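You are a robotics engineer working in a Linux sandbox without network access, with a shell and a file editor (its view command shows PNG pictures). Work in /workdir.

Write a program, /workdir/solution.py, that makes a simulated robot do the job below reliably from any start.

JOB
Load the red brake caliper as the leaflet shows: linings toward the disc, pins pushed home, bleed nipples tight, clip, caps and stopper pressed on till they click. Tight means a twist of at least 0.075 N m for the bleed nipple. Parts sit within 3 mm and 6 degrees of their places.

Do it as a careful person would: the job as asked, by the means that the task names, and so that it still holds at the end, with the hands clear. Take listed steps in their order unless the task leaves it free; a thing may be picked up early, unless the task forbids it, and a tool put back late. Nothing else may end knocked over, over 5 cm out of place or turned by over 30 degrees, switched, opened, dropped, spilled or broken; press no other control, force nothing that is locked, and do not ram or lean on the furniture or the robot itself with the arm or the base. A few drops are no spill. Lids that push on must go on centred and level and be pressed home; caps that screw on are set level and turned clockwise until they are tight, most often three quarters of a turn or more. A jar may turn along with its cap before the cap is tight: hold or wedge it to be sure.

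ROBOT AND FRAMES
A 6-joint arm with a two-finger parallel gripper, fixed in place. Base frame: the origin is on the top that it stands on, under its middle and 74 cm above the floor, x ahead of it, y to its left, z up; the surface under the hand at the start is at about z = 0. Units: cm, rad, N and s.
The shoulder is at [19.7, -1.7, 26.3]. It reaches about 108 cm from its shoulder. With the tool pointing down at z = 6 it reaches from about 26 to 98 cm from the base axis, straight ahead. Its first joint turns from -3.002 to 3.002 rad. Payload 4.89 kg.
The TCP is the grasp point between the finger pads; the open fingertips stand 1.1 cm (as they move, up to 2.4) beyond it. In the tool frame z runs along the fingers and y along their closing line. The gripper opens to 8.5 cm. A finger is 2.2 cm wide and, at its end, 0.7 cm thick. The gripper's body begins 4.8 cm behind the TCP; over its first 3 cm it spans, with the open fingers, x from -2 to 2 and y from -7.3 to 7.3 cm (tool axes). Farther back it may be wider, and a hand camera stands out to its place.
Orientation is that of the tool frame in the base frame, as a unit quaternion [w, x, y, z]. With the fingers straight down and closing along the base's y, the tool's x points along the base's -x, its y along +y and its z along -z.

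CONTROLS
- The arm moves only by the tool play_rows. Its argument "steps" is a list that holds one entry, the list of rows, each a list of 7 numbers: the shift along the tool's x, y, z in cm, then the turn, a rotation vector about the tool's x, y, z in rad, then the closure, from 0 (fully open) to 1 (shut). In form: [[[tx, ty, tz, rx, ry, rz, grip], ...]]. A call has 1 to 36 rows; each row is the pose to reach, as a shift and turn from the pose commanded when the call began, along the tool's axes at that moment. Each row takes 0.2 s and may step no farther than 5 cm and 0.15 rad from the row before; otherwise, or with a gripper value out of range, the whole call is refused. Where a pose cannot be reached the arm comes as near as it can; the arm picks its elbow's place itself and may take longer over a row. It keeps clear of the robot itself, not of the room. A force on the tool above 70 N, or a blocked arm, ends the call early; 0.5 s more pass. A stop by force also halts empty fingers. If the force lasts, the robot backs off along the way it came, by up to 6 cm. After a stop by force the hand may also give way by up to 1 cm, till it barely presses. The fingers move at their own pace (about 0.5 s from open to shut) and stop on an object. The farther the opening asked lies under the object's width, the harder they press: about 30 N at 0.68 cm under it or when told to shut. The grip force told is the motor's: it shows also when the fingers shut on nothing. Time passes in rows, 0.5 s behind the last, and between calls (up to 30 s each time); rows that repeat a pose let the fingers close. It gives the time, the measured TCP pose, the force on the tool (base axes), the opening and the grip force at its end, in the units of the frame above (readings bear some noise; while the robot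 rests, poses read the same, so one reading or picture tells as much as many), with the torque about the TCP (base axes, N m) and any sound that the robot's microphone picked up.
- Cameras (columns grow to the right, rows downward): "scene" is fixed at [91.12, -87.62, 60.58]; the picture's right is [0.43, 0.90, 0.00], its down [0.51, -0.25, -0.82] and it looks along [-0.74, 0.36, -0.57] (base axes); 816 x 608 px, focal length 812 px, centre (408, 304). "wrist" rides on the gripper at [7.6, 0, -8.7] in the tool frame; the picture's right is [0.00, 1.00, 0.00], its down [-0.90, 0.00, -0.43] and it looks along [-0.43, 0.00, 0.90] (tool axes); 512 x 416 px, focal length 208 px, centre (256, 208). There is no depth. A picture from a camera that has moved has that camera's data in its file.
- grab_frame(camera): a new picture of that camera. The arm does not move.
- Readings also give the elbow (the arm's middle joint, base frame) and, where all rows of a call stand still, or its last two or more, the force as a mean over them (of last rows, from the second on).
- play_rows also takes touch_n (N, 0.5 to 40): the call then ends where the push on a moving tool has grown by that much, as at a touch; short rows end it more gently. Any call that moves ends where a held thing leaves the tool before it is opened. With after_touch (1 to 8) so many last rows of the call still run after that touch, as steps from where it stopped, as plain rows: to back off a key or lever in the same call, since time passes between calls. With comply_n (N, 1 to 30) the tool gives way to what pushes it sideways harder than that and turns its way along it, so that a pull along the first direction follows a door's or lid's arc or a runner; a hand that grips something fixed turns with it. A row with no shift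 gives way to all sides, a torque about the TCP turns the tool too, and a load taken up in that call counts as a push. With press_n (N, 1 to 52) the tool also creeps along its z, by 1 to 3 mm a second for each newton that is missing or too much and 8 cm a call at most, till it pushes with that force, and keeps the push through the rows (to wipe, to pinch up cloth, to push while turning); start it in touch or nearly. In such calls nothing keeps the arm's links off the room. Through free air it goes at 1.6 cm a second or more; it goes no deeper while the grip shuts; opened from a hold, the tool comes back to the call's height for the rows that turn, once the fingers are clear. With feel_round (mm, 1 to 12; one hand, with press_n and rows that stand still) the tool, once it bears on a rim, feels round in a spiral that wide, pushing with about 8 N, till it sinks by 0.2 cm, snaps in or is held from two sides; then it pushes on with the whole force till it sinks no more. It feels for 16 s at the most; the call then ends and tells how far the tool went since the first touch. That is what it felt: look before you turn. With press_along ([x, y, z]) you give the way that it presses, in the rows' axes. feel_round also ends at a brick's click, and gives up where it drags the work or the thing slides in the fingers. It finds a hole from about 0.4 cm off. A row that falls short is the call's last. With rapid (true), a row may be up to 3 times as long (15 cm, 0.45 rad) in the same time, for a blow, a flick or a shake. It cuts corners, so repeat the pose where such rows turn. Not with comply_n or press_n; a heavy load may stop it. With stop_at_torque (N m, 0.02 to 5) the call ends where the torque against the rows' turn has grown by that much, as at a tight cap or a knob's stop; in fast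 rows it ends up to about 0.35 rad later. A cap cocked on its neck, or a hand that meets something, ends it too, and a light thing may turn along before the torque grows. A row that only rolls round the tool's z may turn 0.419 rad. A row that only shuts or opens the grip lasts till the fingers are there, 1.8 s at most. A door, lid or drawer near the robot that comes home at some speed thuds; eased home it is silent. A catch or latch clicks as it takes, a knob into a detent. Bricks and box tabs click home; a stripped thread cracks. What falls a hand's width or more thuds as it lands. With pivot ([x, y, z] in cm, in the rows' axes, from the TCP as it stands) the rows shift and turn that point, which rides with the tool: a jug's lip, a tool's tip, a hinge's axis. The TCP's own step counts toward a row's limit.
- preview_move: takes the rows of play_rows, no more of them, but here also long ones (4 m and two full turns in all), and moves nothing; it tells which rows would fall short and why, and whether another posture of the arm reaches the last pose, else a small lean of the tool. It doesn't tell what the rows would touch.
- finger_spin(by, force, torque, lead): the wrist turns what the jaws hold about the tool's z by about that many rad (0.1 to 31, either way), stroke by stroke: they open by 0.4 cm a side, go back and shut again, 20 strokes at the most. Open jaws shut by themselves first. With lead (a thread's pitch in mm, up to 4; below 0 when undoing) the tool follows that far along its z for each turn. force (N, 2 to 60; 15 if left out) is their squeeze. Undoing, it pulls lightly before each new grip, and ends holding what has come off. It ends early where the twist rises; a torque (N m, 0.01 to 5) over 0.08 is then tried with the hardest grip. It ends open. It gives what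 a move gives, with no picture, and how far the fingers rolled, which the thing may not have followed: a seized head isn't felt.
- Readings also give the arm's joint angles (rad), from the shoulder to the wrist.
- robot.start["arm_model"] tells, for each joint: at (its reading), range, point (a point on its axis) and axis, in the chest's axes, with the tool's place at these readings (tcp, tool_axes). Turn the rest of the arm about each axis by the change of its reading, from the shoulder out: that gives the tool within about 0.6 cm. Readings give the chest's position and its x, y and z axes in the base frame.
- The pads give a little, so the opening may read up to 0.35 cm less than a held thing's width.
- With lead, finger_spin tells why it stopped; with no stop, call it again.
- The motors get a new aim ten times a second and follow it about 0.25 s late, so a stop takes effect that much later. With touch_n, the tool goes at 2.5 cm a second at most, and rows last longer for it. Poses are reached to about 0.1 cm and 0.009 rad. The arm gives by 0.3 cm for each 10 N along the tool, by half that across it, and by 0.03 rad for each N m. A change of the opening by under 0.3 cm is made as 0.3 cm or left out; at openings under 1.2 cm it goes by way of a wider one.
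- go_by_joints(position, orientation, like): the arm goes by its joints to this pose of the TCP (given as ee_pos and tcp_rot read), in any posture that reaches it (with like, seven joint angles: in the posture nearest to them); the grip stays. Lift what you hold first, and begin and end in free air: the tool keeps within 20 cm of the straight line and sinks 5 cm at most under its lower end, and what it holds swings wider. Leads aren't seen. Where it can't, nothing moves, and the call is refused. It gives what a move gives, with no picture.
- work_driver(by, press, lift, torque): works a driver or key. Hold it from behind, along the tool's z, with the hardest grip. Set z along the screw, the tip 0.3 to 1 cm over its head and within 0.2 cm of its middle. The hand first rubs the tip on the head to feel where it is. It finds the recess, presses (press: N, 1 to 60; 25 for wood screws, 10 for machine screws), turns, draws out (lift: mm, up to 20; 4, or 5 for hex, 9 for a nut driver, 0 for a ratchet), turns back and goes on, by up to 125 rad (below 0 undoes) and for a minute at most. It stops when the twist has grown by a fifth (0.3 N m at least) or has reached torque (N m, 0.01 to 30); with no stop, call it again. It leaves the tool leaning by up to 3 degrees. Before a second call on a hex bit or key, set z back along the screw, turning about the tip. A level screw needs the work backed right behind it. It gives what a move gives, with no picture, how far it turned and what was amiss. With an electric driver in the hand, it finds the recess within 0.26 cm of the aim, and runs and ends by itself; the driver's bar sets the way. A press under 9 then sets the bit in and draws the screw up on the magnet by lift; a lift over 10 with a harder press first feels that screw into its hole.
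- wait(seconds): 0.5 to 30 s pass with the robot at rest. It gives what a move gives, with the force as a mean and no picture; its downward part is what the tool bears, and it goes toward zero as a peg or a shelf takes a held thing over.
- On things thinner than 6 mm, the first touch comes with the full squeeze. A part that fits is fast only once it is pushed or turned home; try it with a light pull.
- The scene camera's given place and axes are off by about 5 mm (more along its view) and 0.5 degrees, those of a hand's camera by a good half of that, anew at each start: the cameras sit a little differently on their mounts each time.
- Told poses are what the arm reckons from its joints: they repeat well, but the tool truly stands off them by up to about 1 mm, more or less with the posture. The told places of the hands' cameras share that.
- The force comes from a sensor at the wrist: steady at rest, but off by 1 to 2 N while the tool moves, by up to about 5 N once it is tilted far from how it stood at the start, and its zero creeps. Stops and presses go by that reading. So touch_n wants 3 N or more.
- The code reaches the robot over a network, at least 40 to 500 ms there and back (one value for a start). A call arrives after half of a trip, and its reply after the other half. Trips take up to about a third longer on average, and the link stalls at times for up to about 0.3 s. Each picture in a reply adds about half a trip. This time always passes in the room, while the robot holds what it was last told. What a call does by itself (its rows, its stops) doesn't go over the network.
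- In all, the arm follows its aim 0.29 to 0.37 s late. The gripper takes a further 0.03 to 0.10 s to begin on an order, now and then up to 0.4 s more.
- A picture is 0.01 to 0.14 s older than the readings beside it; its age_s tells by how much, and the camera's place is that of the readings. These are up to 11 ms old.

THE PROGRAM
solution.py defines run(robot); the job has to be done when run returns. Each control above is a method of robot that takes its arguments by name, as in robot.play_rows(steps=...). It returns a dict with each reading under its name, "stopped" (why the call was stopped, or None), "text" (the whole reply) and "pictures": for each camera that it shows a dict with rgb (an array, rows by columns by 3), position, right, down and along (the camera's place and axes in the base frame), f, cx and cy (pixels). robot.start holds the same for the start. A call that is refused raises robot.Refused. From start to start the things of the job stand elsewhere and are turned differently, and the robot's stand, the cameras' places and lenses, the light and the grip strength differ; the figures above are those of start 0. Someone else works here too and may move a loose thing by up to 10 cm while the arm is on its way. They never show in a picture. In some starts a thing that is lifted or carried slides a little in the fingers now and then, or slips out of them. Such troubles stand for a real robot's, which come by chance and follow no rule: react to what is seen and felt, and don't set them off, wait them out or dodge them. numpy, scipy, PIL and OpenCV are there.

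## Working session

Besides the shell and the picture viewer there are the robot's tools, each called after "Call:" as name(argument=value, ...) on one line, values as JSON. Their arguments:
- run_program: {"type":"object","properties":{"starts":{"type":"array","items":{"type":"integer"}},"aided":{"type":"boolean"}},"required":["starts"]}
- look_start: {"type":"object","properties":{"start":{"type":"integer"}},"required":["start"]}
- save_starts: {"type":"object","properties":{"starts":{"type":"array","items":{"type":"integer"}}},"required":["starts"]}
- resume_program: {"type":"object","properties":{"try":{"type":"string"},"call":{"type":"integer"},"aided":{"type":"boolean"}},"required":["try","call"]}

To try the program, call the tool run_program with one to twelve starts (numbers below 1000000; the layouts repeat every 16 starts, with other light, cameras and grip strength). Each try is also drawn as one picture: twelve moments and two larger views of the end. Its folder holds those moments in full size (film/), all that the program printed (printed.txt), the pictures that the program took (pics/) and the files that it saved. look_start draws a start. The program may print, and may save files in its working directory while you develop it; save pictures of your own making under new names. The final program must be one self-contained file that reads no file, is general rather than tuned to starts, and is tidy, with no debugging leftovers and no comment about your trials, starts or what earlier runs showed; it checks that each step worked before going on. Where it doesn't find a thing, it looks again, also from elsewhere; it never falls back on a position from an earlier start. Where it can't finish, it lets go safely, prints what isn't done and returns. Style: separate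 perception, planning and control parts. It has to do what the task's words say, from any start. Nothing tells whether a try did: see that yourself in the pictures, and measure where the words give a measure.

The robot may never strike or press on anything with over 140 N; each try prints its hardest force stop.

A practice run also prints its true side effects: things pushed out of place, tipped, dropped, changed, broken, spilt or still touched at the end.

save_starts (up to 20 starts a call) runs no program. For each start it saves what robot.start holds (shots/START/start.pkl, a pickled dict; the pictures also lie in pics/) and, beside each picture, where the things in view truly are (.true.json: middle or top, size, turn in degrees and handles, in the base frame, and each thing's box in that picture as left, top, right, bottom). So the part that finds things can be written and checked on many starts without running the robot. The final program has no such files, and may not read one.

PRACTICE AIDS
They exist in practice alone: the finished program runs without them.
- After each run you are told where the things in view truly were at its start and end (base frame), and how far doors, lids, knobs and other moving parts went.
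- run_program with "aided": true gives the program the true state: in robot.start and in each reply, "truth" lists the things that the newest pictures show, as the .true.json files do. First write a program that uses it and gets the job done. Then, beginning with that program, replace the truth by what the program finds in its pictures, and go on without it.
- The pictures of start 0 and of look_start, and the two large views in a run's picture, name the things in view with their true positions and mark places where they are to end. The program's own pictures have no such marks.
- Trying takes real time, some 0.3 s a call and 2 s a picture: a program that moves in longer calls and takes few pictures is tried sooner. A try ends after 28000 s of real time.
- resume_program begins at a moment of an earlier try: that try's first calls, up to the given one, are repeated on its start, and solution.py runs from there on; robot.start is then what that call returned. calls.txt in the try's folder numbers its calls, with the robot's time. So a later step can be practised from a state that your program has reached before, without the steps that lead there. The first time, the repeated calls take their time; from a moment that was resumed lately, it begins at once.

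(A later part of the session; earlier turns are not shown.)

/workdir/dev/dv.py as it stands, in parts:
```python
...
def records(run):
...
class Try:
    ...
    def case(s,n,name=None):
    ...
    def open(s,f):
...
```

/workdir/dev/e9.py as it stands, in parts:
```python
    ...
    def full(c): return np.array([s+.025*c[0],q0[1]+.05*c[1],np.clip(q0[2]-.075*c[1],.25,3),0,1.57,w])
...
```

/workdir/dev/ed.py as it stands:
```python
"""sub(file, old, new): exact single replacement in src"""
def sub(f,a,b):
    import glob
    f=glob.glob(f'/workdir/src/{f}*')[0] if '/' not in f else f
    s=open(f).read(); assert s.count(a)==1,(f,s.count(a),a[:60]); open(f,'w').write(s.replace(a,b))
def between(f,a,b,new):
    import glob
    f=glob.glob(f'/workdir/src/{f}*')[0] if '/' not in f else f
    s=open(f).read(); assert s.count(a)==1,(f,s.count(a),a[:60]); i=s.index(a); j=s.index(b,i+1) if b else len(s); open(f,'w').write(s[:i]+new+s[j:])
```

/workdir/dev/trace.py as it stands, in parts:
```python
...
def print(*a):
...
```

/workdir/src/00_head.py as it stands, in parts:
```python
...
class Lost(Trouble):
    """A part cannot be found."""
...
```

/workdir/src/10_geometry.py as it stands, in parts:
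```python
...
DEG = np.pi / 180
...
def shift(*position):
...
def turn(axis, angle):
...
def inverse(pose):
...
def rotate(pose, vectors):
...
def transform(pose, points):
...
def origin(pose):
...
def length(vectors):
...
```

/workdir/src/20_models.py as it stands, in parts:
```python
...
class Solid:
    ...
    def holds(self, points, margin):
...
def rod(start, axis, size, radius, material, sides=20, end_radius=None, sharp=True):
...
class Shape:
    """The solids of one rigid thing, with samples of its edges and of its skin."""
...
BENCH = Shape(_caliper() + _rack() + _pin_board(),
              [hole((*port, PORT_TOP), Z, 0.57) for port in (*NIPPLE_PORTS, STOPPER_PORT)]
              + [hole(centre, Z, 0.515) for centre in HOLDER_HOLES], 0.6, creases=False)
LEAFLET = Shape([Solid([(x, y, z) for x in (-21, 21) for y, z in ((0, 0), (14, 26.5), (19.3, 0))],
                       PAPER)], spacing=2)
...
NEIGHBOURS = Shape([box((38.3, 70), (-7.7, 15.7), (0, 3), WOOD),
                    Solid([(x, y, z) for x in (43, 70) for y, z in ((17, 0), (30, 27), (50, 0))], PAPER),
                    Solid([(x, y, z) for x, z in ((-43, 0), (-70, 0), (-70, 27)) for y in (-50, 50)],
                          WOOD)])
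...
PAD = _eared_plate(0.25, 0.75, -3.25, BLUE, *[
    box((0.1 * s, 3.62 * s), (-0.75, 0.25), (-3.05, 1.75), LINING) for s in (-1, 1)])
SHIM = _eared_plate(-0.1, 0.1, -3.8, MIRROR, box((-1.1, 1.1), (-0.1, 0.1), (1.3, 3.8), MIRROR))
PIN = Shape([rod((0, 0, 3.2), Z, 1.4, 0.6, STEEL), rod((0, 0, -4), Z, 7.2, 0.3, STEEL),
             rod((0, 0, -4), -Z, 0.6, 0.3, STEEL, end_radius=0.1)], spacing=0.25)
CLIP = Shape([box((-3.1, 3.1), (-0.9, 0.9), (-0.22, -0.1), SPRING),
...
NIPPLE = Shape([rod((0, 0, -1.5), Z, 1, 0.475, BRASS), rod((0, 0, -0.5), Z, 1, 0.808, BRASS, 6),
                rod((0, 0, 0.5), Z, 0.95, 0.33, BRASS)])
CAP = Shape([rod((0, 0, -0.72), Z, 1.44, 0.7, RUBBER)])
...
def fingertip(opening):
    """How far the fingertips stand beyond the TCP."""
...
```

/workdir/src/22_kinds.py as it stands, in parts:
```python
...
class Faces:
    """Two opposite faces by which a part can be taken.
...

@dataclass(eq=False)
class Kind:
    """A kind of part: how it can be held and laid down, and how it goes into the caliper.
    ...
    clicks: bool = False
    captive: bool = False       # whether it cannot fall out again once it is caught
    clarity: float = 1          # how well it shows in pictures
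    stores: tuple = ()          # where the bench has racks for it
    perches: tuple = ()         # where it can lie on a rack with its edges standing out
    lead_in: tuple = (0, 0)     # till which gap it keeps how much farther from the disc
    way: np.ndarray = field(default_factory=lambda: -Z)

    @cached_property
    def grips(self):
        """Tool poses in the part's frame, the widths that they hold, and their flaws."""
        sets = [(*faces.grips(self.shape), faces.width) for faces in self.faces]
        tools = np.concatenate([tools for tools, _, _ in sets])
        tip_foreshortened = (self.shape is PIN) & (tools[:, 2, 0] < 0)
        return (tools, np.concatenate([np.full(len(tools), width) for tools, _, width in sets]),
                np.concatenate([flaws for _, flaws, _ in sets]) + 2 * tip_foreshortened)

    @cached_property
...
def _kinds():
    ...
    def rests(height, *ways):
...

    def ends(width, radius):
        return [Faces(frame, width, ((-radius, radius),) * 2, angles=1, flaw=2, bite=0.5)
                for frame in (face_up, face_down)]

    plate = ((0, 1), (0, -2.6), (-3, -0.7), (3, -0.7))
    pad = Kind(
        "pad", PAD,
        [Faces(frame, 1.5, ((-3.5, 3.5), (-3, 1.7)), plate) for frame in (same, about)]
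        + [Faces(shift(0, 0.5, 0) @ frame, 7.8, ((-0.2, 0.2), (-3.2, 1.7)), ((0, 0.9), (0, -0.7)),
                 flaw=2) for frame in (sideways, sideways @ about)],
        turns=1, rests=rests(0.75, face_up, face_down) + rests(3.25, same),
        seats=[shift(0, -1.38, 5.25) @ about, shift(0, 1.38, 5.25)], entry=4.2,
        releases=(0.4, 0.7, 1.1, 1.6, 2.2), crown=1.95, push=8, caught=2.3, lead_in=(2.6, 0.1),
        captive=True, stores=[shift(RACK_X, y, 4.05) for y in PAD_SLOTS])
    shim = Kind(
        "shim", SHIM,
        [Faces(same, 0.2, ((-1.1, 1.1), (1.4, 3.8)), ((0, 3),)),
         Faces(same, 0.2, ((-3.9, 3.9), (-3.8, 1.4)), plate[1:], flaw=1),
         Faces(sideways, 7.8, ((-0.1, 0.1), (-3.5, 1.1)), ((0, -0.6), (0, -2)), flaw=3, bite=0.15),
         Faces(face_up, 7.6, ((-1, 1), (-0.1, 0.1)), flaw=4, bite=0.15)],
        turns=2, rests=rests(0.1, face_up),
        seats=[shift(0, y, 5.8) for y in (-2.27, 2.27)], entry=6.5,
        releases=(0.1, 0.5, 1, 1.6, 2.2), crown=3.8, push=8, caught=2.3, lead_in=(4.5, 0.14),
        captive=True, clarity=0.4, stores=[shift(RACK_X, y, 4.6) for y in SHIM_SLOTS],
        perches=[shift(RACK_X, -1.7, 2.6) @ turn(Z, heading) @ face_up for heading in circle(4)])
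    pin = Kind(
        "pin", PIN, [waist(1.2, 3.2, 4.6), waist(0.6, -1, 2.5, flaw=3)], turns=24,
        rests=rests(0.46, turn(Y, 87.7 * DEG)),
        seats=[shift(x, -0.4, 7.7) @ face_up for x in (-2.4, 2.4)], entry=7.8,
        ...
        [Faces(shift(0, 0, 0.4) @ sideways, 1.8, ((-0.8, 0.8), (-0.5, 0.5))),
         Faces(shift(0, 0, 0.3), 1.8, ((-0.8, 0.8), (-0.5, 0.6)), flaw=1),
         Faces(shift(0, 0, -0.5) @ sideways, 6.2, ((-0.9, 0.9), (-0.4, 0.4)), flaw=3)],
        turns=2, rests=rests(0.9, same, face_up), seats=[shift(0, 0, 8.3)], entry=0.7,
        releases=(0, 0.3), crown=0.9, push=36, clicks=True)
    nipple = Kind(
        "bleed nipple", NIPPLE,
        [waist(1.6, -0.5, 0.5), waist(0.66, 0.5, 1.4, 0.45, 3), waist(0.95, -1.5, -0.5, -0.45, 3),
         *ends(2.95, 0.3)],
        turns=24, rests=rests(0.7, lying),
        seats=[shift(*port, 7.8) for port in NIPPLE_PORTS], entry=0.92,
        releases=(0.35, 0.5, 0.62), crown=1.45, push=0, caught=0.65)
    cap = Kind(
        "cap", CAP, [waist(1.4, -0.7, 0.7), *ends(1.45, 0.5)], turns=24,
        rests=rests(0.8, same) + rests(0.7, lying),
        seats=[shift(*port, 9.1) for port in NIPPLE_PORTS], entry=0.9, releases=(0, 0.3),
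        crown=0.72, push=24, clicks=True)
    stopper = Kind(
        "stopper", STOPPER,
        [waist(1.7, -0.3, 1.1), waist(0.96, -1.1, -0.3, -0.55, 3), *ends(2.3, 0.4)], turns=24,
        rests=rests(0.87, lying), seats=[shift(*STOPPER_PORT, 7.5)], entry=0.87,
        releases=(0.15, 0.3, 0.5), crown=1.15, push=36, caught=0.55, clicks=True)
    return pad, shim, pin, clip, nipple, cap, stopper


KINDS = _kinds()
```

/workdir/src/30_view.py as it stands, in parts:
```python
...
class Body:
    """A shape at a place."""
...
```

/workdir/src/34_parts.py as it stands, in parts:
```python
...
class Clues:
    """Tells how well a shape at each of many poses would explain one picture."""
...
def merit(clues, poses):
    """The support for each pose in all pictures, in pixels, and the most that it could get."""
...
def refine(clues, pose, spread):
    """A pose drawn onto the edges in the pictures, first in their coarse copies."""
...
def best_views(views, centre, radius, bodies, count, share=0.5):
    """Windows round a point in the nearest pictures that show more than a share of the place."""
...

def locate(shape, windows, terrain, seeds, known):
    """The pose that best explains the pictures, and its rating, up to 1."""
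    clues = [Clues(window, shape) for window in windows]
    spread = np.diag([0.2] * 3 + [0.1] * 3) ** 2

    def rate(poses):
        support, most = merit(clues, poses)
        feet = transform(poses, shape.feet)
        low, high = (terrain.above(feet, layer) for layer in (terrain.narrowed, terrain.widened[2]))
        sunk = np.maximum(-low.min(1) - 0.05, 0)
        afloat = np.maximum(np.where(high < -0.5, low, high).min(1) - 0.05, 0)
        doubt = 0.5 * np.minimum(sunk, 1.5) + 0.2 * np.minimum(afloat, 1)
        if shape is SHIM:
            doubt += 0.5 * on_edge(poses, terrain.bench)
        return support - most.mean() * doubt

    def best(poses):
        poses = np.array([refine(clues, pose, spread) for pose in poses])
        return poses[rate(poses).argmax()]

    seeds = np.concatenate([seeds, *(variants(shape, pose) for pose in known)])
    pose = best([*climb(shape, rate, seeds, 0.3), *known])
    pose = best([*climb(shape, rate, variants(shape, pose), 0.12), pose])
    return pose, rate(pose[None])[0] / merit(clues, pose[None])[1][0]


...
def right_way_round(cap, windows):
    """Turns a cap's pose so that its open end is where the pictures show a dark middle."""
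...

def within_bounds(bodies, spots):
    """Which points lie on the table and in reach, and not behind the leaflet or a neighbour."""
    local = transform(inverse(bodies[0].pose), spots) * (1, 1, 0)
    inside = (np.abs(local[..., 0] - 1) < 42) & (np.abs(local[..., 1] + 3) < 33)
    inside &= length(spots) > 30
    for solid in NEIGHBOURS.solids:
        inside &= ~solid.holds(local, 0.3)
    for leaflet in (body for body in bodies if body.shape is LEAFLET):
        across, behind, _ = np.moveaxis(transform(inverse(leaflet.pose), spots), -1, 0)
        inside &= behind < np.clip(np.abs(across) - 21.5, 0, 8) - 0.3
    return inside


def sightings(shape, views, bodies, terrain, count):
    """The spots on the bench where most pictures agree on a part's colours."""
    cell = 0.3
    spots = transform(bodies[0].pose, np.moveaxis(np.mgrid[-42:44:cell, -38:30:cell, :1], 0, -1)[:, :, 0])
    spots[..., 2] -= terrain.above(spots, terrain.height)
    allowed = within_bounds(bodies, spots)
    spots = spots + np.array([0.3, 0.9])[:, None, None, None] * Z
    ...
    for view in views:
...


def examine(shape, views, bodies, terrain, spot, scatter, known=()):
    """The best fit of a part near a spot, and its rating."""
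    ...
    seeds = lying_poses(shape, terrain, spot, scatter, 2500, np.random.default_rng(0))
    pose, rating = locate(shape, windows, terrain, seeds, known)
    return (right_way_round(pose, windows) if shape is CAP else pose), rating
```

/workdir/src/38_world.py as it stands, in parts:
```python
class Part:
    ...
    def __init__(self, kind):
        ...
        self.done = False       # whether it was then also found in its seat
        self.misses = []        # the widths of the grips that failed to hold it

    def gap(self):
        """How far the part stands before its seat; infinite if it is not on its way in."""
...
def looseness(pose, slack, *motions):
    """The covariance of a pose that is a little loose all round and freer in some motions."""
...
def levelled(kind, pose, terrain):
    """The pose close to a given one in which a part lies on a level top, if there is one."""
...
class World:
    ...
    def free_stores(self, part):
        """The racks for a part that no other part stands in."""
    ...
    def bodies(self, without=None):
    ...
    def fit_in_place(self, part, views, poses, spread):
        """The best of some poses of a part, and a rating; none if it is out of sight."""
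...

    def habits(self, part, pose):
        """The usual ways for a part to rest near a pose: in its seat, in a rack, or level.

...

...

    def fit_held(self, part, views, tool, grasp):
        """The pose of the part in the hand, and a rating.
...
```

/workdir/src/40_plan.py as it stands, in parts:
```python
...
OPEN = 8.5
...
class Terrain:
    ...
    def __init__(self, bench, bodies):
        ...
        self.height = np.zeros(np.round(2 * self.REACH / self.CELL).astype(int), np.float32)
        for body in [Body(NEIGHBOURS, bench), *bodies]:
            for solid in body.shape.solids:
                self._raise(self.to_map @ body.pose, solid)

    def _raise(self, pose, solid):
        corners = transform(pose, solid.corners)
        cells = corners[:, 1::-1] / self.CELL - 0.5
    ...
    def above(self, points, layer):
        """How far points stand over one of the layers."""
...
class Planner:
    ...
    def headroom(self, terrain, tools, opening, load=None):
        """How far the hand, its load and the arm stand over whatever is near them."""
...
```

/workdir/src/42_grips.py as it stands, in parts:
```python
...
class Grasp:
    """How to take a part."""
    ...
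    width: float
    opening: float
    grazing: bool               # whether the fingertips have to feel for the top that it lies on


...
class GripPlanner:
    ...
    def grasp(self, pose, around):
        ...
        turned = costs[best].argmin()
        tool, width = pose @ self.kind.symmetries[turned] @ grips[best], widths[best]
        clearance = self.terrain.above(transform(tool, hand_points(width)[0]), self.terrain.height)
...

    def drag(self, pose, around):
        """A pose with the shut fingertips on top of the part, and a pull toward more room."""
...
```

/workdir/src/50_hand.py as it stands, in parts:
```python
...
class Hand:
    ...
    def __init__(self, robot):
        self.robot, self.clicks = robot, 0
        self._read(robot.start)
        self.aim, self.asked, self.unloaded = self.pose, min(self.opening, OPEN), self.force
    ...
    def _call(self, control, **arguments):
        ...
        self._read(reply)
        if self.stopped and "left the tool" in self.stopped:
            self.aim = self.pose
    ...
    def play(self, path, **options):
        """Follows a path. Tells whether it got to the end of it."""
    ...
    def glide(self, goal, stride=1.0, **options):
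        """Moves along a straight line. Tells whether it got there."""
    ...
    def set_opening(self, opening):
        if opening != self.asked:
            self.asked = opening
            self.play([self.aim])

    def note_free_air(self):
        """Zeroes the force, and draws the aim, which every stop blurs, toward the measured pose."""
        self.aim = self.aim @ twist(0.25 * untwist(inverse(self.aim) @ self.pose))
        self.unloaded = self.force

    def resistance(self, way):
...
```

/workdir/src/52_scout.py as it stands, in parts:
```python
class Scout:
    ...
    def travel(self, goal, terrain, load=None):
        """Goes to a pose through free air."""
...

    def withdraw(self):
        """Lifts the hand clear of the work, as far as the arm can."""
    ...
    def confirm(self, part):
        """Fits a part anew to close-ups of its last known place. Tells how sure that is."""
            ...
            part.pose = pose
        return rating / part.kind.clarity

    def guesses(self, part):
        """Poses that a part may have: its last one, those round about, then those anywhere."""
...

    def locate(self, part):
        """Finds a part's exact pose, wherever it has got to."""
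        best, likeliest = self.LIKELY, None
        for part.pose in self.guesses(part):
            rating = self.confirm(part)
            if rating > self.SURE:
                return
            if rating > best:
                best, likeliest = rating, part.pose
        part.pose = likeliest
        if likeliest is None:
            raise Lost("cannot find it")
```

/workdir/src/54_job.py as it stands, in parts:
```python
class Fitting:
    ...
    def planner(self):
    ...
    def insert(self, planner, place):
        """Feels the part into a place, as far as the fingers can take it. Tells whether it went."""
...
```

View /workdir/tmp/v.png

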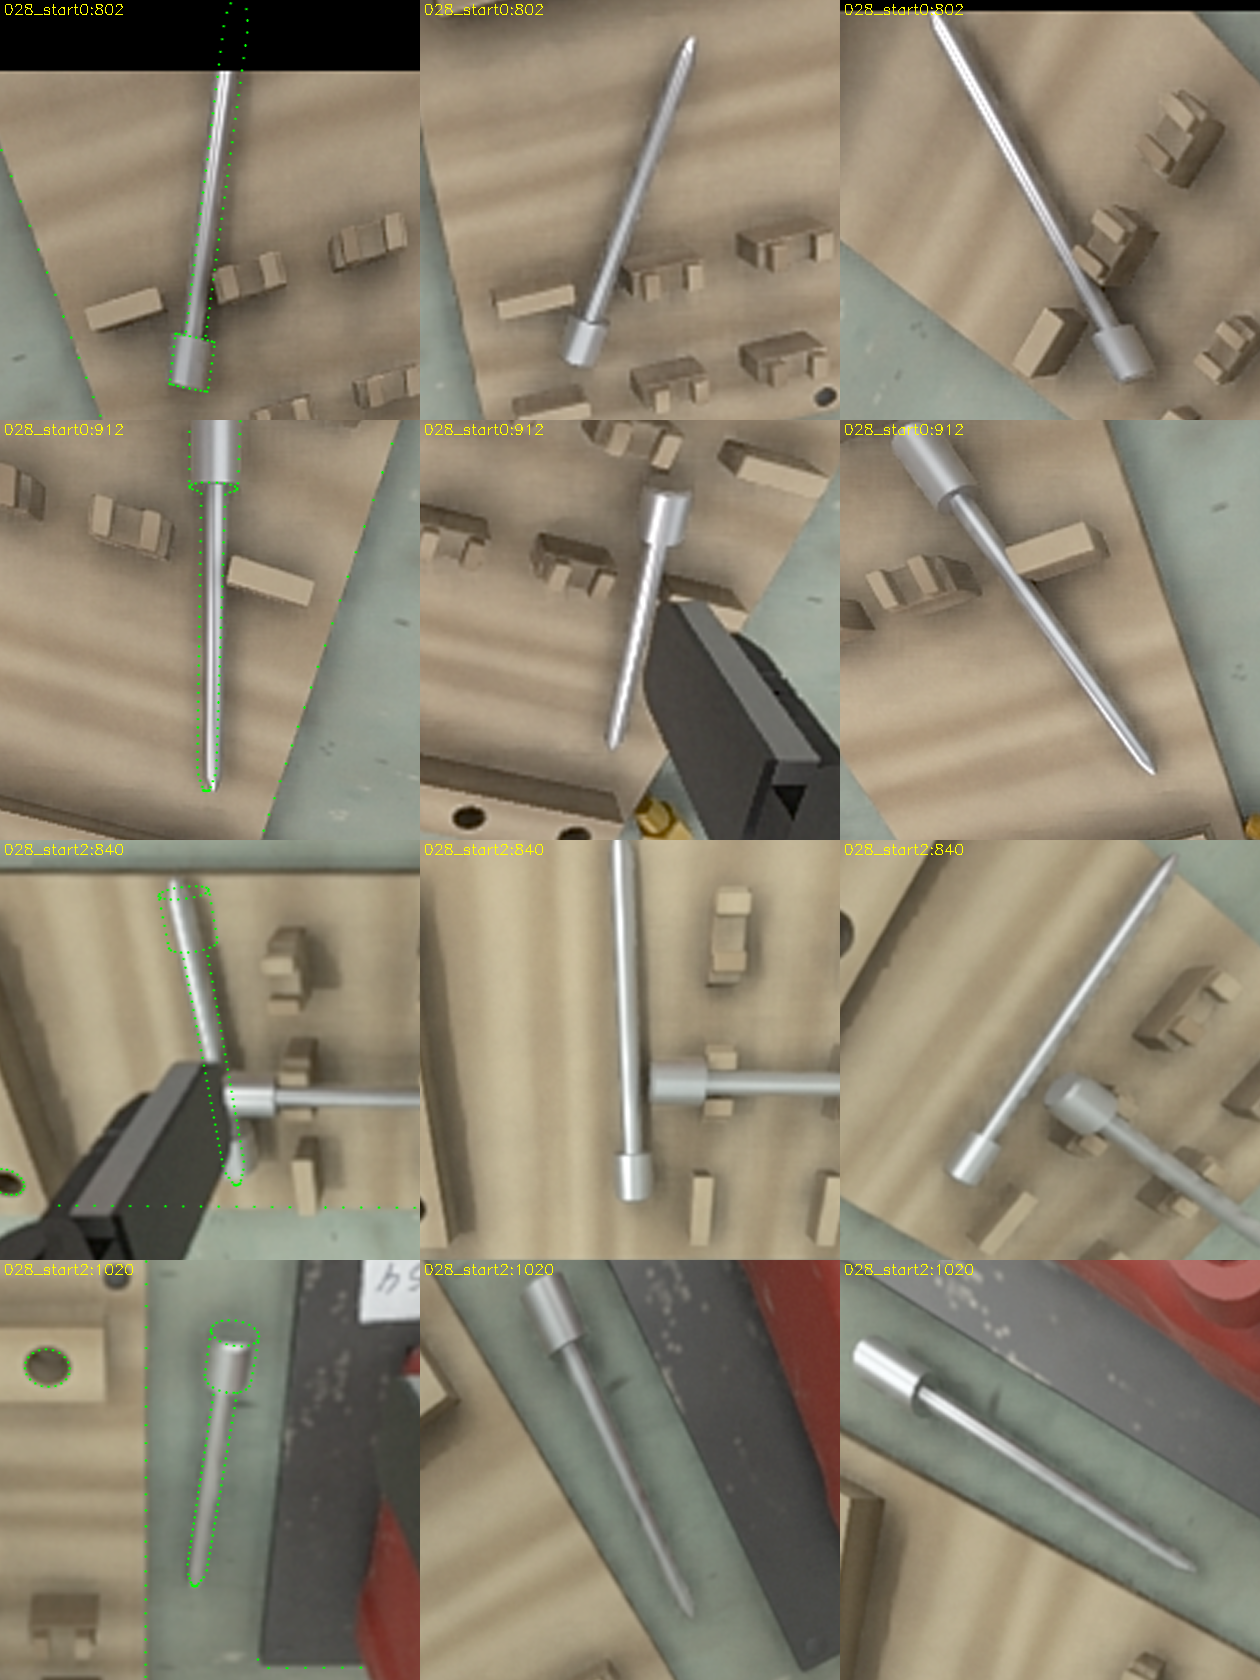

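```bash
cd /workdir; grep -n "passed" runs/028_start2/calls.txt | head -5 | cut -c1-200; cd dev; cat > _e.py <<'E'
from dv import *
for run in ('028_start2','028_start5','028_start0','028_start10'):
    R=records(run); print(run,[n for n,(a,k,o) in enumerate(R) if not isinstance(o,str) and 'force on the tool passe' in str(o.get('stopped'))])
    if run=='028_start2': print([t for t in R[0][2]['truth'] if t['name']=='pad pin'][0])
    del R
C=[]
for run,ns in (('028_start0',(802,818,912)),('028_start2',(1003,1020)),('028_start1',(711,))):
    T=Try(run)
    for n in ns:
        w,p,V,a,o=T.case(n,'fit_lying'); C.append((best_views(V,origin(o[0]),6,w.bodies(p),4),o[0]))
    del T
def pin(rs,rh,lh,lt,L=4.6): return Shape([rod((0,0,L-lh),Z,lh,rh,STEEL),rod((0,0,lt-L),Z,2*L-lh-lt,rs,STEEL),rod((0,0,lt-L),-Z,lt,rs,STEEL,end_radius=.08)],spacing=.25)
for a in [(.3,.6,1.4,.6),(.27,.6,1.4,.6),(.24,.6,1.4,.6),(.21,.6,1.4,.6),(.25,.55,1.4,.6),(.25,.5,1.4,.6),(.25,.55,1.2,.6),(.25,.55,1.3,.6),(.25,.55,1.3,.9),(.25,.55,1.3,.6,4.5)]:
    S=pin(*a); out=[]
    for W,q in C:
        cl=[Clues(x,S) for x in W]
        for k in range(3): q=refine(cl,q,np.diag([.2]*3+[.1]*3)**2)
        s,m=merit(cl,q[None]); out.append((s[0],s[0]/m[0],q[2,3]))
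    print(a,np.mean(out,0),np.array(out)[:,2])
E
python3 _e.py
```

```text
028_start2 [588, 702]
{'name': 'pad pin', 'centre': [32.2, 48.4, 2.3], 'size': [1.2, 1.2, 9.2], 'yaw': -90.0, 'tilt': 90, 'foot_top_z': [1.6, 3.0]}
028_start5 [330]
028_start0 []
028_start10 []
(0.3, 0.6, 1.4, 0.6) [1882.382    0.373    1.013] [1.429 1.527 1.022 0.672 0.57  0.855]
(0.27, 0.6, 1.4, 0.6) [2084.175    0.426    1.005] [1.436 1.447 1.115 0.657 0.515 0.858]
(0.24, 0.6, 1.4, 0.6) [2342.221    0.495    1.056] [1.429 1.473 1.484 0.615 0.51  0.826]
(0.21, 0.6, 1.4, 0.6) [2465.625    0.547    1.076] [1.43  1.496 1.517 0.564 0.581 0.869]
(0.25, 0.55, 1.4, 0.6) [2245.171    0.492    1.023] [1.429 1.483 1.222 0.654 0.528 0.825]
(0.25, 0.5, 1.4, 0.6) [2319.901    0.52     1.029] [1.426 1.531 1.268 0.622 0.536 0.792]
(0.25, 0.55, 1.2, 0.6) [2229.02     0.491    0.943] [1.428 1.279 1.199 0.528 0.417 0.808]
(0.25, 0.55, 1.3, 0.6) [2285.771    0.501    0.965] [1.432 1.253 1.255 0.562 0.484 0.804]
(0.25, 0.55, 1.3, 0.9) [2283.029    0.503    0.998] [1.431 1.453 1.267 0.555 0.476 0.804]
(0.25, 0.55, 1.3, 0.6, 4.5) [2421.838    0.513    1.015] [1.436 1.486 1.268 0.594 0.503 0.803]
```

```bash
cd /workdir/dev; cat >> _e.py <<'E'
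E
python3 - <<'E'
s=open('_e.py').read()
s='from dv import *\n'+s[s.index('C=[]'):s.index('for a in [(')]
s+='''
for run in ('026_start0','026_start4','026_start9'):
    T=Try(run)
    for f in T.F:
        if f[0]=='fit_lying' and f[3] in (4,5):
            w,p,V,a,o=T.open(f); C.append((best_views(V,origin(o[0]),6,w.bodies(p),4),o[0]))
    del T
def ev(a):
    S=pin(*a); out=[]
    for W,q in C:
        cl=[Clues(x,S) for x in W]
        for k in range(3): q=refine(cl,q,np.diag([.2]*3+[.1]*3)**2)
        s,m=merit(cl,q[None]); out.append((s[0],s[0]/m[0],q[2,3]))
    print(a,np.mean(out,0),np.array(out)[:,2].round(2))
for a in [(.3,.6,1.4,.6),(.18,.5,1.3,.6),(.2,.5,1.3,.6),(.22,.5,1.3,.6),(.24,.5,1.3,.6),(.22,.46,1.3,.6),(.22,.54,1.3,.6),(.22,.5,1.4,.6),(.22,.5,1.2,.6),(.22,.5,1.3,.6,4.5),(.22,.5,1.2,.6,4.5),(.22,.5,1.3,.4,4.5),(.22,.5,1.2,.6,4.4)]: ev(a)
'''
open('_e.py','w').write(s)
E
python3 _e.py; python3 calls.py 028_start2 586 588 | cut -c1-170;  python3 calls.py 028_start2 699 702 | cut -c1-170
```

```text
(0.3, 0.6, 1.4, 0.6) [2050.164    0.406    1.706] [1.43 1.53 1.02 0.67 0.57 0.86 2.43 2.25 2.6  2.36 2.44 2.32]
(0.18, 0.5, 1.3, 0.6) [2615.659    0.643    1.805] [1.44 1.36 1.55 0.52 0.65 0.94 2.47 2.56 2.49 2.58 2.56 2.55]
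(0.2, 0.5, 1.3, 0.6) [2622.117    0.621    1.811] [1.47 1.34 1.56 0.55 0.63 0.93 2.46 2.59 2.42 2.6  2.66 2.53]
(0.22, 0.5, 1.3, 0.6) [2561.679    0.594    1.764] [1.42 1.3  1.62 0.55 0.53 0.81 2.45 2.57 2.39 2.57 2.51 2.45]
(0.24, 0.5, 1.3, 0.6) [2498.052    0.559    1.742] [1.43 1.29 1.65 0.57 0.49 0.77 2.41 2.53 2.38 2.55 2.37 2.46]
(0.22, 0.46, 1.3, 0.6) [2584.885    0.61     1.777] [1.42 1.34 1.63 0.57 0.56 0.78 2.47 2.59 2.43 2.58 2.51 2.45]
(0.22, 0.54, 1.3, 0.6) [2535.613    0.577    1.752] [1.42 1.31 1.55 0.53 0.53 0.84 2.42 2.54 2.4  2.56 2.48 2.45]
(0.22, 0.5, 1.4, 0.6) [2551.974    0.592    1.798] [1.42 1.52 1.62 0.59 0.56 0.85 2.45 2.56 2.46 2.57 2.53 2.44]
(0.22, 0.5, 1.2, 0.6) [2459.48     0.58     1.717] [1.41 1.31 1.63 0.49 0.46 0.85 2.19 2.58 2.34 2.56 2.35 2.45]
(0.22, 0.5, 1.3, 0.6, 4.5) [2675.488    0.605    1.788] [1.42 1.4  1.62 0.6  0.59 0.82 2.44 2.57 2.4  2.57 2.59 2.45]
(0.22, 0.5, 1.2, 0.6, 4.5) [2591.066    0.594    1.76 ] [1.42 1.35 1.63 0.57 0.47 0.78 2.44 2.58 2.26 2.55 2.54 2.52]
(0.22, 0.5, 1.3, 0.4, 4.5) [2703.416    0.607    1.776] [1.42 1.32 1.62 0.61 0.59 0.81 2.43 2.57 2.41 2.57 2.51 2.45]
(0.22, 0.5, 1.2, 0.6, 4.4) [2683.248    0.6      1.798] [1.42 1.43 1.63 0.54 0.58 0.84 2.45 2.58 2.41 2.58 2.6  2.51]
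586 1  cmd [ 0.   -0.    0.19] 0.0 got [ 0.01 -0.    0.01] 0.1 at [ 7.53 13.82  1.15] F [ 1.1 -0.6  1.6] w 8.32  
587 1  cmd [-0.   -0.    0.26] 0.0 got [ 0.   -0.01  0.25] 0.0 at [ 7.53 13.81  1.4 ] F [ 0.5 -0.7  0.3] w 8.32  
588 1  cmd [0. 0. 0.] 0.0 got [-0.2   0.23  1.09] 0.4 at [ 7.33 14.04  2.49] F [0.5 0.7 5.5] w 3.24 stopped in row 1: the force on the tool passe 
699 2  cmd [-0.   -0.   -0.22] 0.0 got [-0.03  0.   -0.03] 0.2 at [ 4.63 14.7   1.11] F [ 0.2 -1.1  4.9] w 8.36  
700 1  cmd [-0.    0.    0.19] 0.0 got [0.02 0.01 0.03] 0.4 at [ 4.65 14.71  1.14] F [ 0.6 -0.3  1.1] w 8.28  
701 1  cmd [0.   0.   0.27] 0.0 got [-0.01 -0.05  0.21] 0.1 at [ 4.64 14.66  1.35] F [ 0.1 -0.6  0.5] w 8.28  
702 1  cmd [0. 0. 0.] 0.0 got [-0.19  0.2   1.22] 0.3 at [ 4.45 14.86  2.57] F [ 0.1 -1.7  2.4] w 0.0 stopped in row 1: the force on the tool passe 
```

```bash
cd /workdir; cp -r src tmp/src_ctx7
python3 - <<'E'
import sys; sys.path.insert(0,'dev')
from ed import *
sub('20','''PIN = Shape([rod((0, 0, 3.2), Z, 1.4, 0.6, STEEL), rod((0, 0, -4), Z, 7.2, 0.3, STEEL),
             rod((0, 0, -4), -Z, 0.6, 0.3, STEEL, end_radius=0.1)], spacing=0.25)''',
'''PIN = Shape([rod((0, 0, 3.2), Z, 1.35, 0.53, STEEL), rod((0, 0, -4.1), Z, 7.3, 0.245, STEEL),
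             rod((0, 0, -4.1), -Z, 0.45, 0.245, STEEL, end_radius=0.08)], spacing=0.25)''')
sub('22','''@dataclass(eq=False)
class Kind:''','''class Rims(Faces):
    """The edges of a thin plate that lies flat, to be caught by one corner of each finger."""

    def grips(self, shape):
        leans = np.array([20, 30, -20, -30]) * DEG
        corners = turn(Y, leans) @ shift(np.outer(np.sign(leans), 1.1 * X)
                                         - fingertip(self.width) * Z)
        tools = [self.frame @ shift(x, 0, z) @ turn(Y, side) @ corners
                 for x, z in self.anchors for side in (-np.pi / 2, np.pi / 2)]
        return np.concatenate(tools), np.full(len(tools) * len(leans), self.flaw)


@dataclass(eq=False)
class Kind:''')
between('22','''        sets = [(*faces.grips''','''    @cached_property
    def symmetries''','''        sets = []
        for faces in self.faces:
            tools, flaws = faces.grips(self.shape)
            sets.append((tools, np.full(len(tools), faces.width), flaws))
            if self.turns == 1 or abs(faces.frame[2, 1]) > 0.5:     # no symmetry turns the hand
                sets.append((tools @ turn(Z, np.pi), *sets[-1][1:]))
        tools, widths, flaws = map(np.concatenate, zip(*sets))
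        tip_foreshortened = (self.shape is PIN) & (tools[:, 2, 0] < 0)
        return tools, widths, flaws + 2 * tip_foreshortened

''')
between('22','''    def ends(width''','''        turns=1, rests''','''    def ends(width, radius):
        return Faces(face_up, width, ((-radius, radius),) * 2, angles=1, flaw=2, bite=0.5)

    plate, lining = ((0, 1), (0, -2.6), (-3, -0.7), (3, -0.7)), shift(0, -0.25, -0.65)
    pad = Kind(
        "pad", PAD,
        [Faces(same, 1.5, ((-3.5, 3.5), (-3, 1.7)), plate),
         Faces(shift(0, 0.5, 0) @ sideways, 7.8, ((-0.2, 0.2), (-3.2, 1.7)), ((0, 0.9), (0, -0.7)),
               flaw=2),
         Faces(lining @ sideways, 7.25, ((-0.5, 0.5), (-2.2, 2.2)), ((-0.2, 1.2), (-0.2, -0.5)),
               flaw=2.5),
         Faces(lining @ face_up, 4.8, ((-3.4, 3.4), (-0.5, 0.5)), ((-2, 0.2), (0, 0.2), (2, 0.2)),
               flaw=3),
         Faces(shift(0, 0.5, -0.65) @ face_up, 5.2, ((-1.5, 1.5), (-0.2, 0.2)), flaw=3.5)],
''')
between('22','''         Faces(sideways, 7.8, ((-0.1''','''        turns=2, rests=rests(0.1''','''         Faces(sideways, 7.8, ((-0.1, 0.1), (-3.5, 1.1)), ((0, -0.6), (0, -2)), flaw=2, bite=0.6),
         Rims(sideways, 7.8, (), ((0, -0.6), (0, -2)), flaw=5),
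         Rims(face_up @ turn(Y, np.pi / 2), 7.6, (), flaw=6)],
''')
sub('22','''
         *ends(2.95, 0.3)],''','''
         ends(2.95, 0.3)],''')
sub('22','*ends(1.45, 0.5)','ends(1.45, 0.5)')
sub('22','*ends(2.3, 0.4)','ends(2.3, 0.4)')
E
cd dev; cat > _e.py <<'E'
from dv import *
for k in KINDS:
    t=time.time(); g,w,f=k.grips; print(k.name,{float(x):(int((w==x).sum()),round(f[w==x].min(),1)) for x in np.unique(w)},'%.1fs'%(time.time()-t))
g,w,f=KINDS[1].grips
for t,x,y in list(zip(g,w,f))[-32:][::3]: print(x,y,'z',t[:3,2],'y',t[:3,1],'corners',transform(t,np.array([[s*1.1,0,fingertip(x)] for s in(-1,1)])).round(2).tolist())
E
python3 _e.py; cat t_plan.py
```

```text
pad {1.5: (3650, np.float64(0.0)), 4.8: (1102, np.float64(3.3)), 5.2: (730, np.float64(3.6)), 7.25: (1166, np.float64(2.8)), 7.8: (4480, np.float64(2.0))} 3.1s
shim {0.2: (2238, np.float64(0.0)), 7.6: (16, np.float64(6.0)), 7.8: (2090, np.float64(2.0))} 1.3s
pin {0.6: (891, np.float64(3.0)), 1.2: (964, np.float64(0.0))} 0.4s
clip {1.8: (1237, np.float64(0.2)), 6.2: (1176, np.float64(3.0))} 1.0s
bleed nipple {0.66: (28, np.float64(5.1)), 0.95: (80, np.float64(4.4)), 1.6: (986, np.float64(0.0)), 2.95: (84, np.float64(2.0))} 0.5s
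cap {1.4: (1092, np.float64(0.0)), 1.45: (98, np.float64(2.0))} 0.3s
stopper {0.96: (14, np.float64(4.7)), 1.7: (1092, np.float64(0.0)), 2.3: (98, np.float64(2.0))} 0.4s
7.8 5.0 z [-0.    -0.94   0.342] y [-1.  0.  0.] corners [[0.0, 0.0, -0.6], [0.0, 0.75, 1.47]]
7.8 5.0 z [-0.    -0.866 -0.5  ] y [-1.  0.  0.] corners [[0.0, 1.1, -2.51], [0.0, 0.0, -0.6]]
7.8 5.0 z [0.    0.94  0.342] y [-1.  0.  0.] corners [[-0.0, -0.75, 1.47], [0.0, 0.0, -0.6]]
7.8 5.0 z [-0.    -0.866  0.5  ] y [-1.  0.  0.] corners [[0.0, 0.0, -2.0], [0.0, 1.1, -0.09]]
7.8 5.0 z [ 0.     0.94  -0.342] y [-1.  0.  0.] corners [[0.0, 0.0, -2.0], [-0.0, -0.75, -4.07]]
7.8 5.0 z [0.    0.866 0.5  ] y [-1.  0.  0.] corners [[-0.0, -1.1, -0.09], [0.0, 0.0, -2.0]]
7.6 6.0 z [-0.342 -0.94   0.   ] y [0. 0. 1.] corners [[-2.07, 0.75, -0.0], [0.0, 0.0, 0.0]]
7.6 6.0 z [-0.5    0.866 -0.   ] y [0. 0. 1.] corners [[-0.0, 0.0, 0.0], [-1.91, -1.1, 0.0]]
7.6 6.0 z [ 0.342 -0.94   0.   ] y [-0. -0. -1.] corners [[2.07, 0.75, -0.0], [0.0, 0.0, 0.0]]
7.6 6.0 z [-0.5   -0.866  0.   ] y [-0. -0. -1.] corners [[0.0, 0.0, -0.0], [-1.91, 1.1, -0.0]]
7.6 6.0 z [ 0.342  0.94  -0.   ] y [ 0. -0. -1.] corners [[0.0, 0.0, -0.0], [2.07, -0.75, 0.0]]
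from dv import *
def setw(run,n):
    T=Try(run); w,p,V,a,o=T.case(n,'fit_lying'); return T,w,p,Planner(T.R[0][2])
def plan(w,pl,p,pose=None,tag=''):
    if pose is not None: p.pose=pose
    t0=time.time(); G=GripPlanner(pl,w,p); g=G.grasp(p.pose,w.terrain()); B=inverse(w.bench.pose)
    if g is None: print(tag,p.kind.name,'None'); return G,g
    i=np.argmin(np.abs(p.kind.grips[0]-inverse(g.held)).sum((1,2))); q=G.place(g,G.seats+G.stages)
    print(tag,p.kind.name,origin(B@p.pose).round(1),'tilt %.0f w%.1f flaw %.1f grip'%(tilt(g.tool)/DEG,g.width,p.kind.grips[2][i]),origin(inverse(g.held)@shift(0,0,fingertip(g.width))).round(2),'->',q and (origin(B@q.pose).round(1).tolist(),q.gap,'tilt %.0f'%(tilt(q.pose@inverse(g.held))/DEG)),'%.0fs'%(time.time()-t0)); return G,g
if __name__=='__main__':
  for a in sys.argv[1:]:
    run,*ns=a.split(':'); T=Try(run); pl=Planner(T.R[0][2])
    for n in ns:
        w,p,V,_,o=T.case(int(n),'fit_lying'); plan(w,pl,p,w.fit_lying(p,V)[0],n)
```

```bash
cd /workdir; python3 - <<'E'
import sys; sys.path.insert(0,'dev')
from ed import *
# terrain without the loose parts
sub('40','''        for body in [Body(NEIGHBOURS, bench), *bodies]:
            for solid in body.shape.solids:
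                self._raise(self.to_map @ body.pose, solid)
''','''        for body in [Body(NEIGHBOURS, bench), *bodies]:
            for solid in body.shape.solids:
                self._raise(self.to_map @ body.pose, solid)
            if body.shape is BENCH:
                self.bare = cv2.erode(self.height, np.ones((5, 5), np.uint8))
''')
sub('34','''        sunk = np.maximum(-low.min(1) - 0.05, 0)
''','''        sunk = np.maximum(-(0.15 * low + 0.85 * terrain.above(feet, terrain.bare)).min(1) - 0.05, 0)
''')
sub('34','''    pose, rating = locate(shape, windows, terrain, seeds, known)
    return (right_way_round(pose, windows) if shape is CAP else pose), rating
''','''    pose, rating = locate(shape, windows, terrain, seeds, known)
    if not within_bounds(bodies, origin(pose)[None], 1.5)[0]:
        return None, 0
    return (right_way_round(pose, windows) if shape is CAP else pose), rating
''')
between('34','def within_bounds','def sightings','''def within_bounds(bodies, spots, slack=0):
    """Which points lie on the table and in reach, and not behind the leaflet or a neighbour."""
    local = transform(inverse(bodies[0].pose), spots) * (1, 1, 0)
    inside = (np.abs(local[..., :2] - (1, -3)) < (42 + slack, 33 + slack)).all(-1)
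    inside &= length(spots) > 30 - slack
    for solid in NEIGHBOURS.solids:
        inside &= ~solid.holds(local, 0.3)
    for leaflet in (body for body in bodies if body.shape is LEAFLET):
        across, behind, _ = np.moveaxis(transform(inverse(leaflet.pose), spots), -1, 0)
        inside &= behind < np.clip(np.abs(across) - 21.5, 0, 8) - 0.3 + slack / 3
    return inside


''')
between('38','    def habits','    def fit_held','''    def berths(self, part, pose):
        """The ways for a part to stand in its seat or in a rack near a pose.

        Each is a set of poses, their covariance, and how much doubt is allowed in their favour.
        """
        kind, still = part.kind, np.zeros(3)
        if length(origin(part.pose - part.seat)) < kind.entry + part.shape.radius:
            gaps = np.arange(-0.1, kind.entry, 0.1)[:, None, None]
            rolls = turn(Z, np.arange(0, 60 if part.shape is NIPPLE else 1, 10) * DEG)
            yield ((shift(-gaps * part.way) @ part.seat @ rolls).reshape(-1, 4, 4),
                   looseness(part.seat, 0.12), 0.2 * kind.clarity * (part.gap() < np.inf))
        for store in self.free_stores(part):
            runner = rotate(store, Z if part.shape is PIN else X)
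            if length(np.cross(origin(pose - store), runner)) < 2.5:
                yield store[None], looseness(store, 0.015), 0.04 + 0.06 / kind.clarity
                yield (shift(np.arange(-3, 3.01, 0.1)[:, None] * runner) @ store,
                       looseness(store, 0.015, (still, 0.1 * runner, still)), 0.06 / kind.clarity)

    def fit_lying(self, part, views):
        """A part's pose near its last one, and a rating; the usual ways to rest are favoured."""
        def usual(poses, spread, favour):
            fit, support = self.fit_in_place(part, views, poses, spread)
            return fit, (support or 0) + favour

        terrain, still = self.terrain(part), np.zeros(3)
        pose, rating = examine(part.shape, views, self.bodies(part), terrain, origin(part.pose),
                               0.25 * part.shape.radius, [part.pose])
        fits = [(pose, rating, 1)]
        for level in levelled(part.kind, pose, terrain) if pose is not None else ():
            glides = [(still, 0.2 * X, still), (still, 0.2 * Y, still), (origin(level), still, 0.1 * Z)]
            fits.append((*usual(level[None], looseness(level, 0.005, *glides), 0.06), 1))
        fits += [(*usual(*berth), part.kind.clarity)
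                 for berth in self.berths(part, part.pose if pose is None else pose)]
        pose, rating, clarity = max(fits, key=lambda fit: fit[1])
        return pose, rating / clarity

''')
sub('38','''        self.misses = []        # the widths of the grips that failed to hold it
''','''        self.misses = []        # the widths of the grips that failed to hold it
        self.letdowns = []      # where it seemed to be but could not be taken
''')
sub('52','''        return rating / part.kind.clarity
''','''        return rating
''')
between('52','    def locate','','''    def locate(self, part):
        """Finds a part's exact pose, wherever it has got to."""
        fits = []
        for part.pose in self.guesses(part):
            rating = self.confirm(part)
            doubt = 0.06 * sum(length(origin(part.pose) - spot) < 2 for spot in part.letdowns)
            if rating - doubt > self.SURE:
                return
            if rating > self.LIKELY:
                fits.append((rating - doubt, part.pose))
        part.pose = max(fits, key=lambda fit: fit[0], default=(0, None))[1]
        if part.pose is None:
            raise Lost("cannot find it")


''')
sub('52','''    def withdraw(self):''','''    def lack_of_room(self):
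        """How far the hand has to rise till it can open and shut without touching anything."""
        terrain, tools = self.world.terrain(), self.hand.aim[None]
        return 1.5 - min(self.planner.headroom(terrain, tools, opening)[0]
                         for opening in (0, 4.5, OPEN))

    def hover(self, tool, opening):
        """Takes the empty hand to a pose, with the fingers set to an opening."""
        lacking = self.lack_of_room()
        if lacking > 0.7:
            self.hand.glide(shift(0, 0, lacking) @ self.hand.aim, 3)
        self.hand.set_opening(opening)
        self.travel(tool, self.world.terrain())

    def withdraw(self):''')
# hand
sub('50','''        self.robot, self.clicks = robot, 0
''','''        self.robot, self.clicks, self.laden = robot, 0, False
''')
sub('50','''        if self.stopped and "left the tool" in self.stopped:''','''        if self.laden and "left the tool" in str(self.stopped):''')
sub('50','''        if opening != self.asked:
            self.asked = opening
            self.play([self.aim])
''','''        if opening != self.asked:
            self.asked, self.laden = opening, False
            self.play([self.aim])

    def squeeze(self, width):
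        """Grips hard. Wide jaws are not told to shut, lest their tips run on into the table."""
        self.set_opening(width - 1.1 if width > 3 else 0)
        self.laden = True
''')
sub('42','''    opening: float
    grazing: bool               # whether the fingertips have to feel for the top that it lies on
''','''    opening: float
''')
between('42','''        tool, width = pose @''','''    def drag''','''        return Grasp(pose @ self.kind.symmetries[turned] @ grips[best], inverse(grips[best]),
                     widths[best], openings[best, turned])

''')
E
cd dev; python3 t_plan.py 028_start5:72:100:312 028_start0:70 028_start10:70:105 028_start3:192 028_start2:313 2>&1 | cut -c1-200
```

```text
72 pad [-13.1  -0.4   3.9] tilt 46 w4.8 flaw 3.4 grip [ 2.66 -0.01 -0.65] -> ([-7.0, -15.0, 0.7], None, 'tilt 15') 36s
100 pad [-13.3  -0.2   3.7] tilt 24 w4.8 flaw 3.4 grip [-1.05 -0.13 -0.65] -> ([-7.0, -15.0, 0.7], None, 'tilt 30') 34s
312 pad [-12.5  -0.9   2.3] tilt 8 w4.8 flaw 3.3 grip [-1.91  0.17 -0.65] -> ([-7.0, -15.0, 0.7], None, 'tilt 15') 36s
70 pad [ -8.9 -13.5   0.8] tilt 30 w7.2 flaw 2.9 grip [ 0.   -0.11  0.64] -> ([-0.0, -1.4, 6.8], 1.6, 'tilt 60') 35s
70 pad [-12.1   5.6   1.4] tilt 11 w7.2 flaw 2.8 grip [0.   0.13 0.3 ] -> ([-1.0, -15.0, 0.7], None, 'tilt 0') 33s
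105 pad [-10.8   2.6   2.7] tilt 9 w4.8 flaw 3.5 grip [ 0.83 -0.24 -0.65] -> ([-1.0, -15.0, 0.7], None, 'tilt 15') 32s
192 pad [-12.5  -4.1   2.2] tilt 10 w5.2 flaw 3.8 grip [ 0.35  0.16 -0.65] -> ([-3.0, -15.0, 0.7], None, 'tilt 15') 35s
313 shim [ 5.4 17.5  4.7] tilt 15 w7.8 flaw 2.2 grip [ 0.    0.92 -1.79] -> ([-18.5, -1.7, 2.6], None, 'tilt 45') 5s
```

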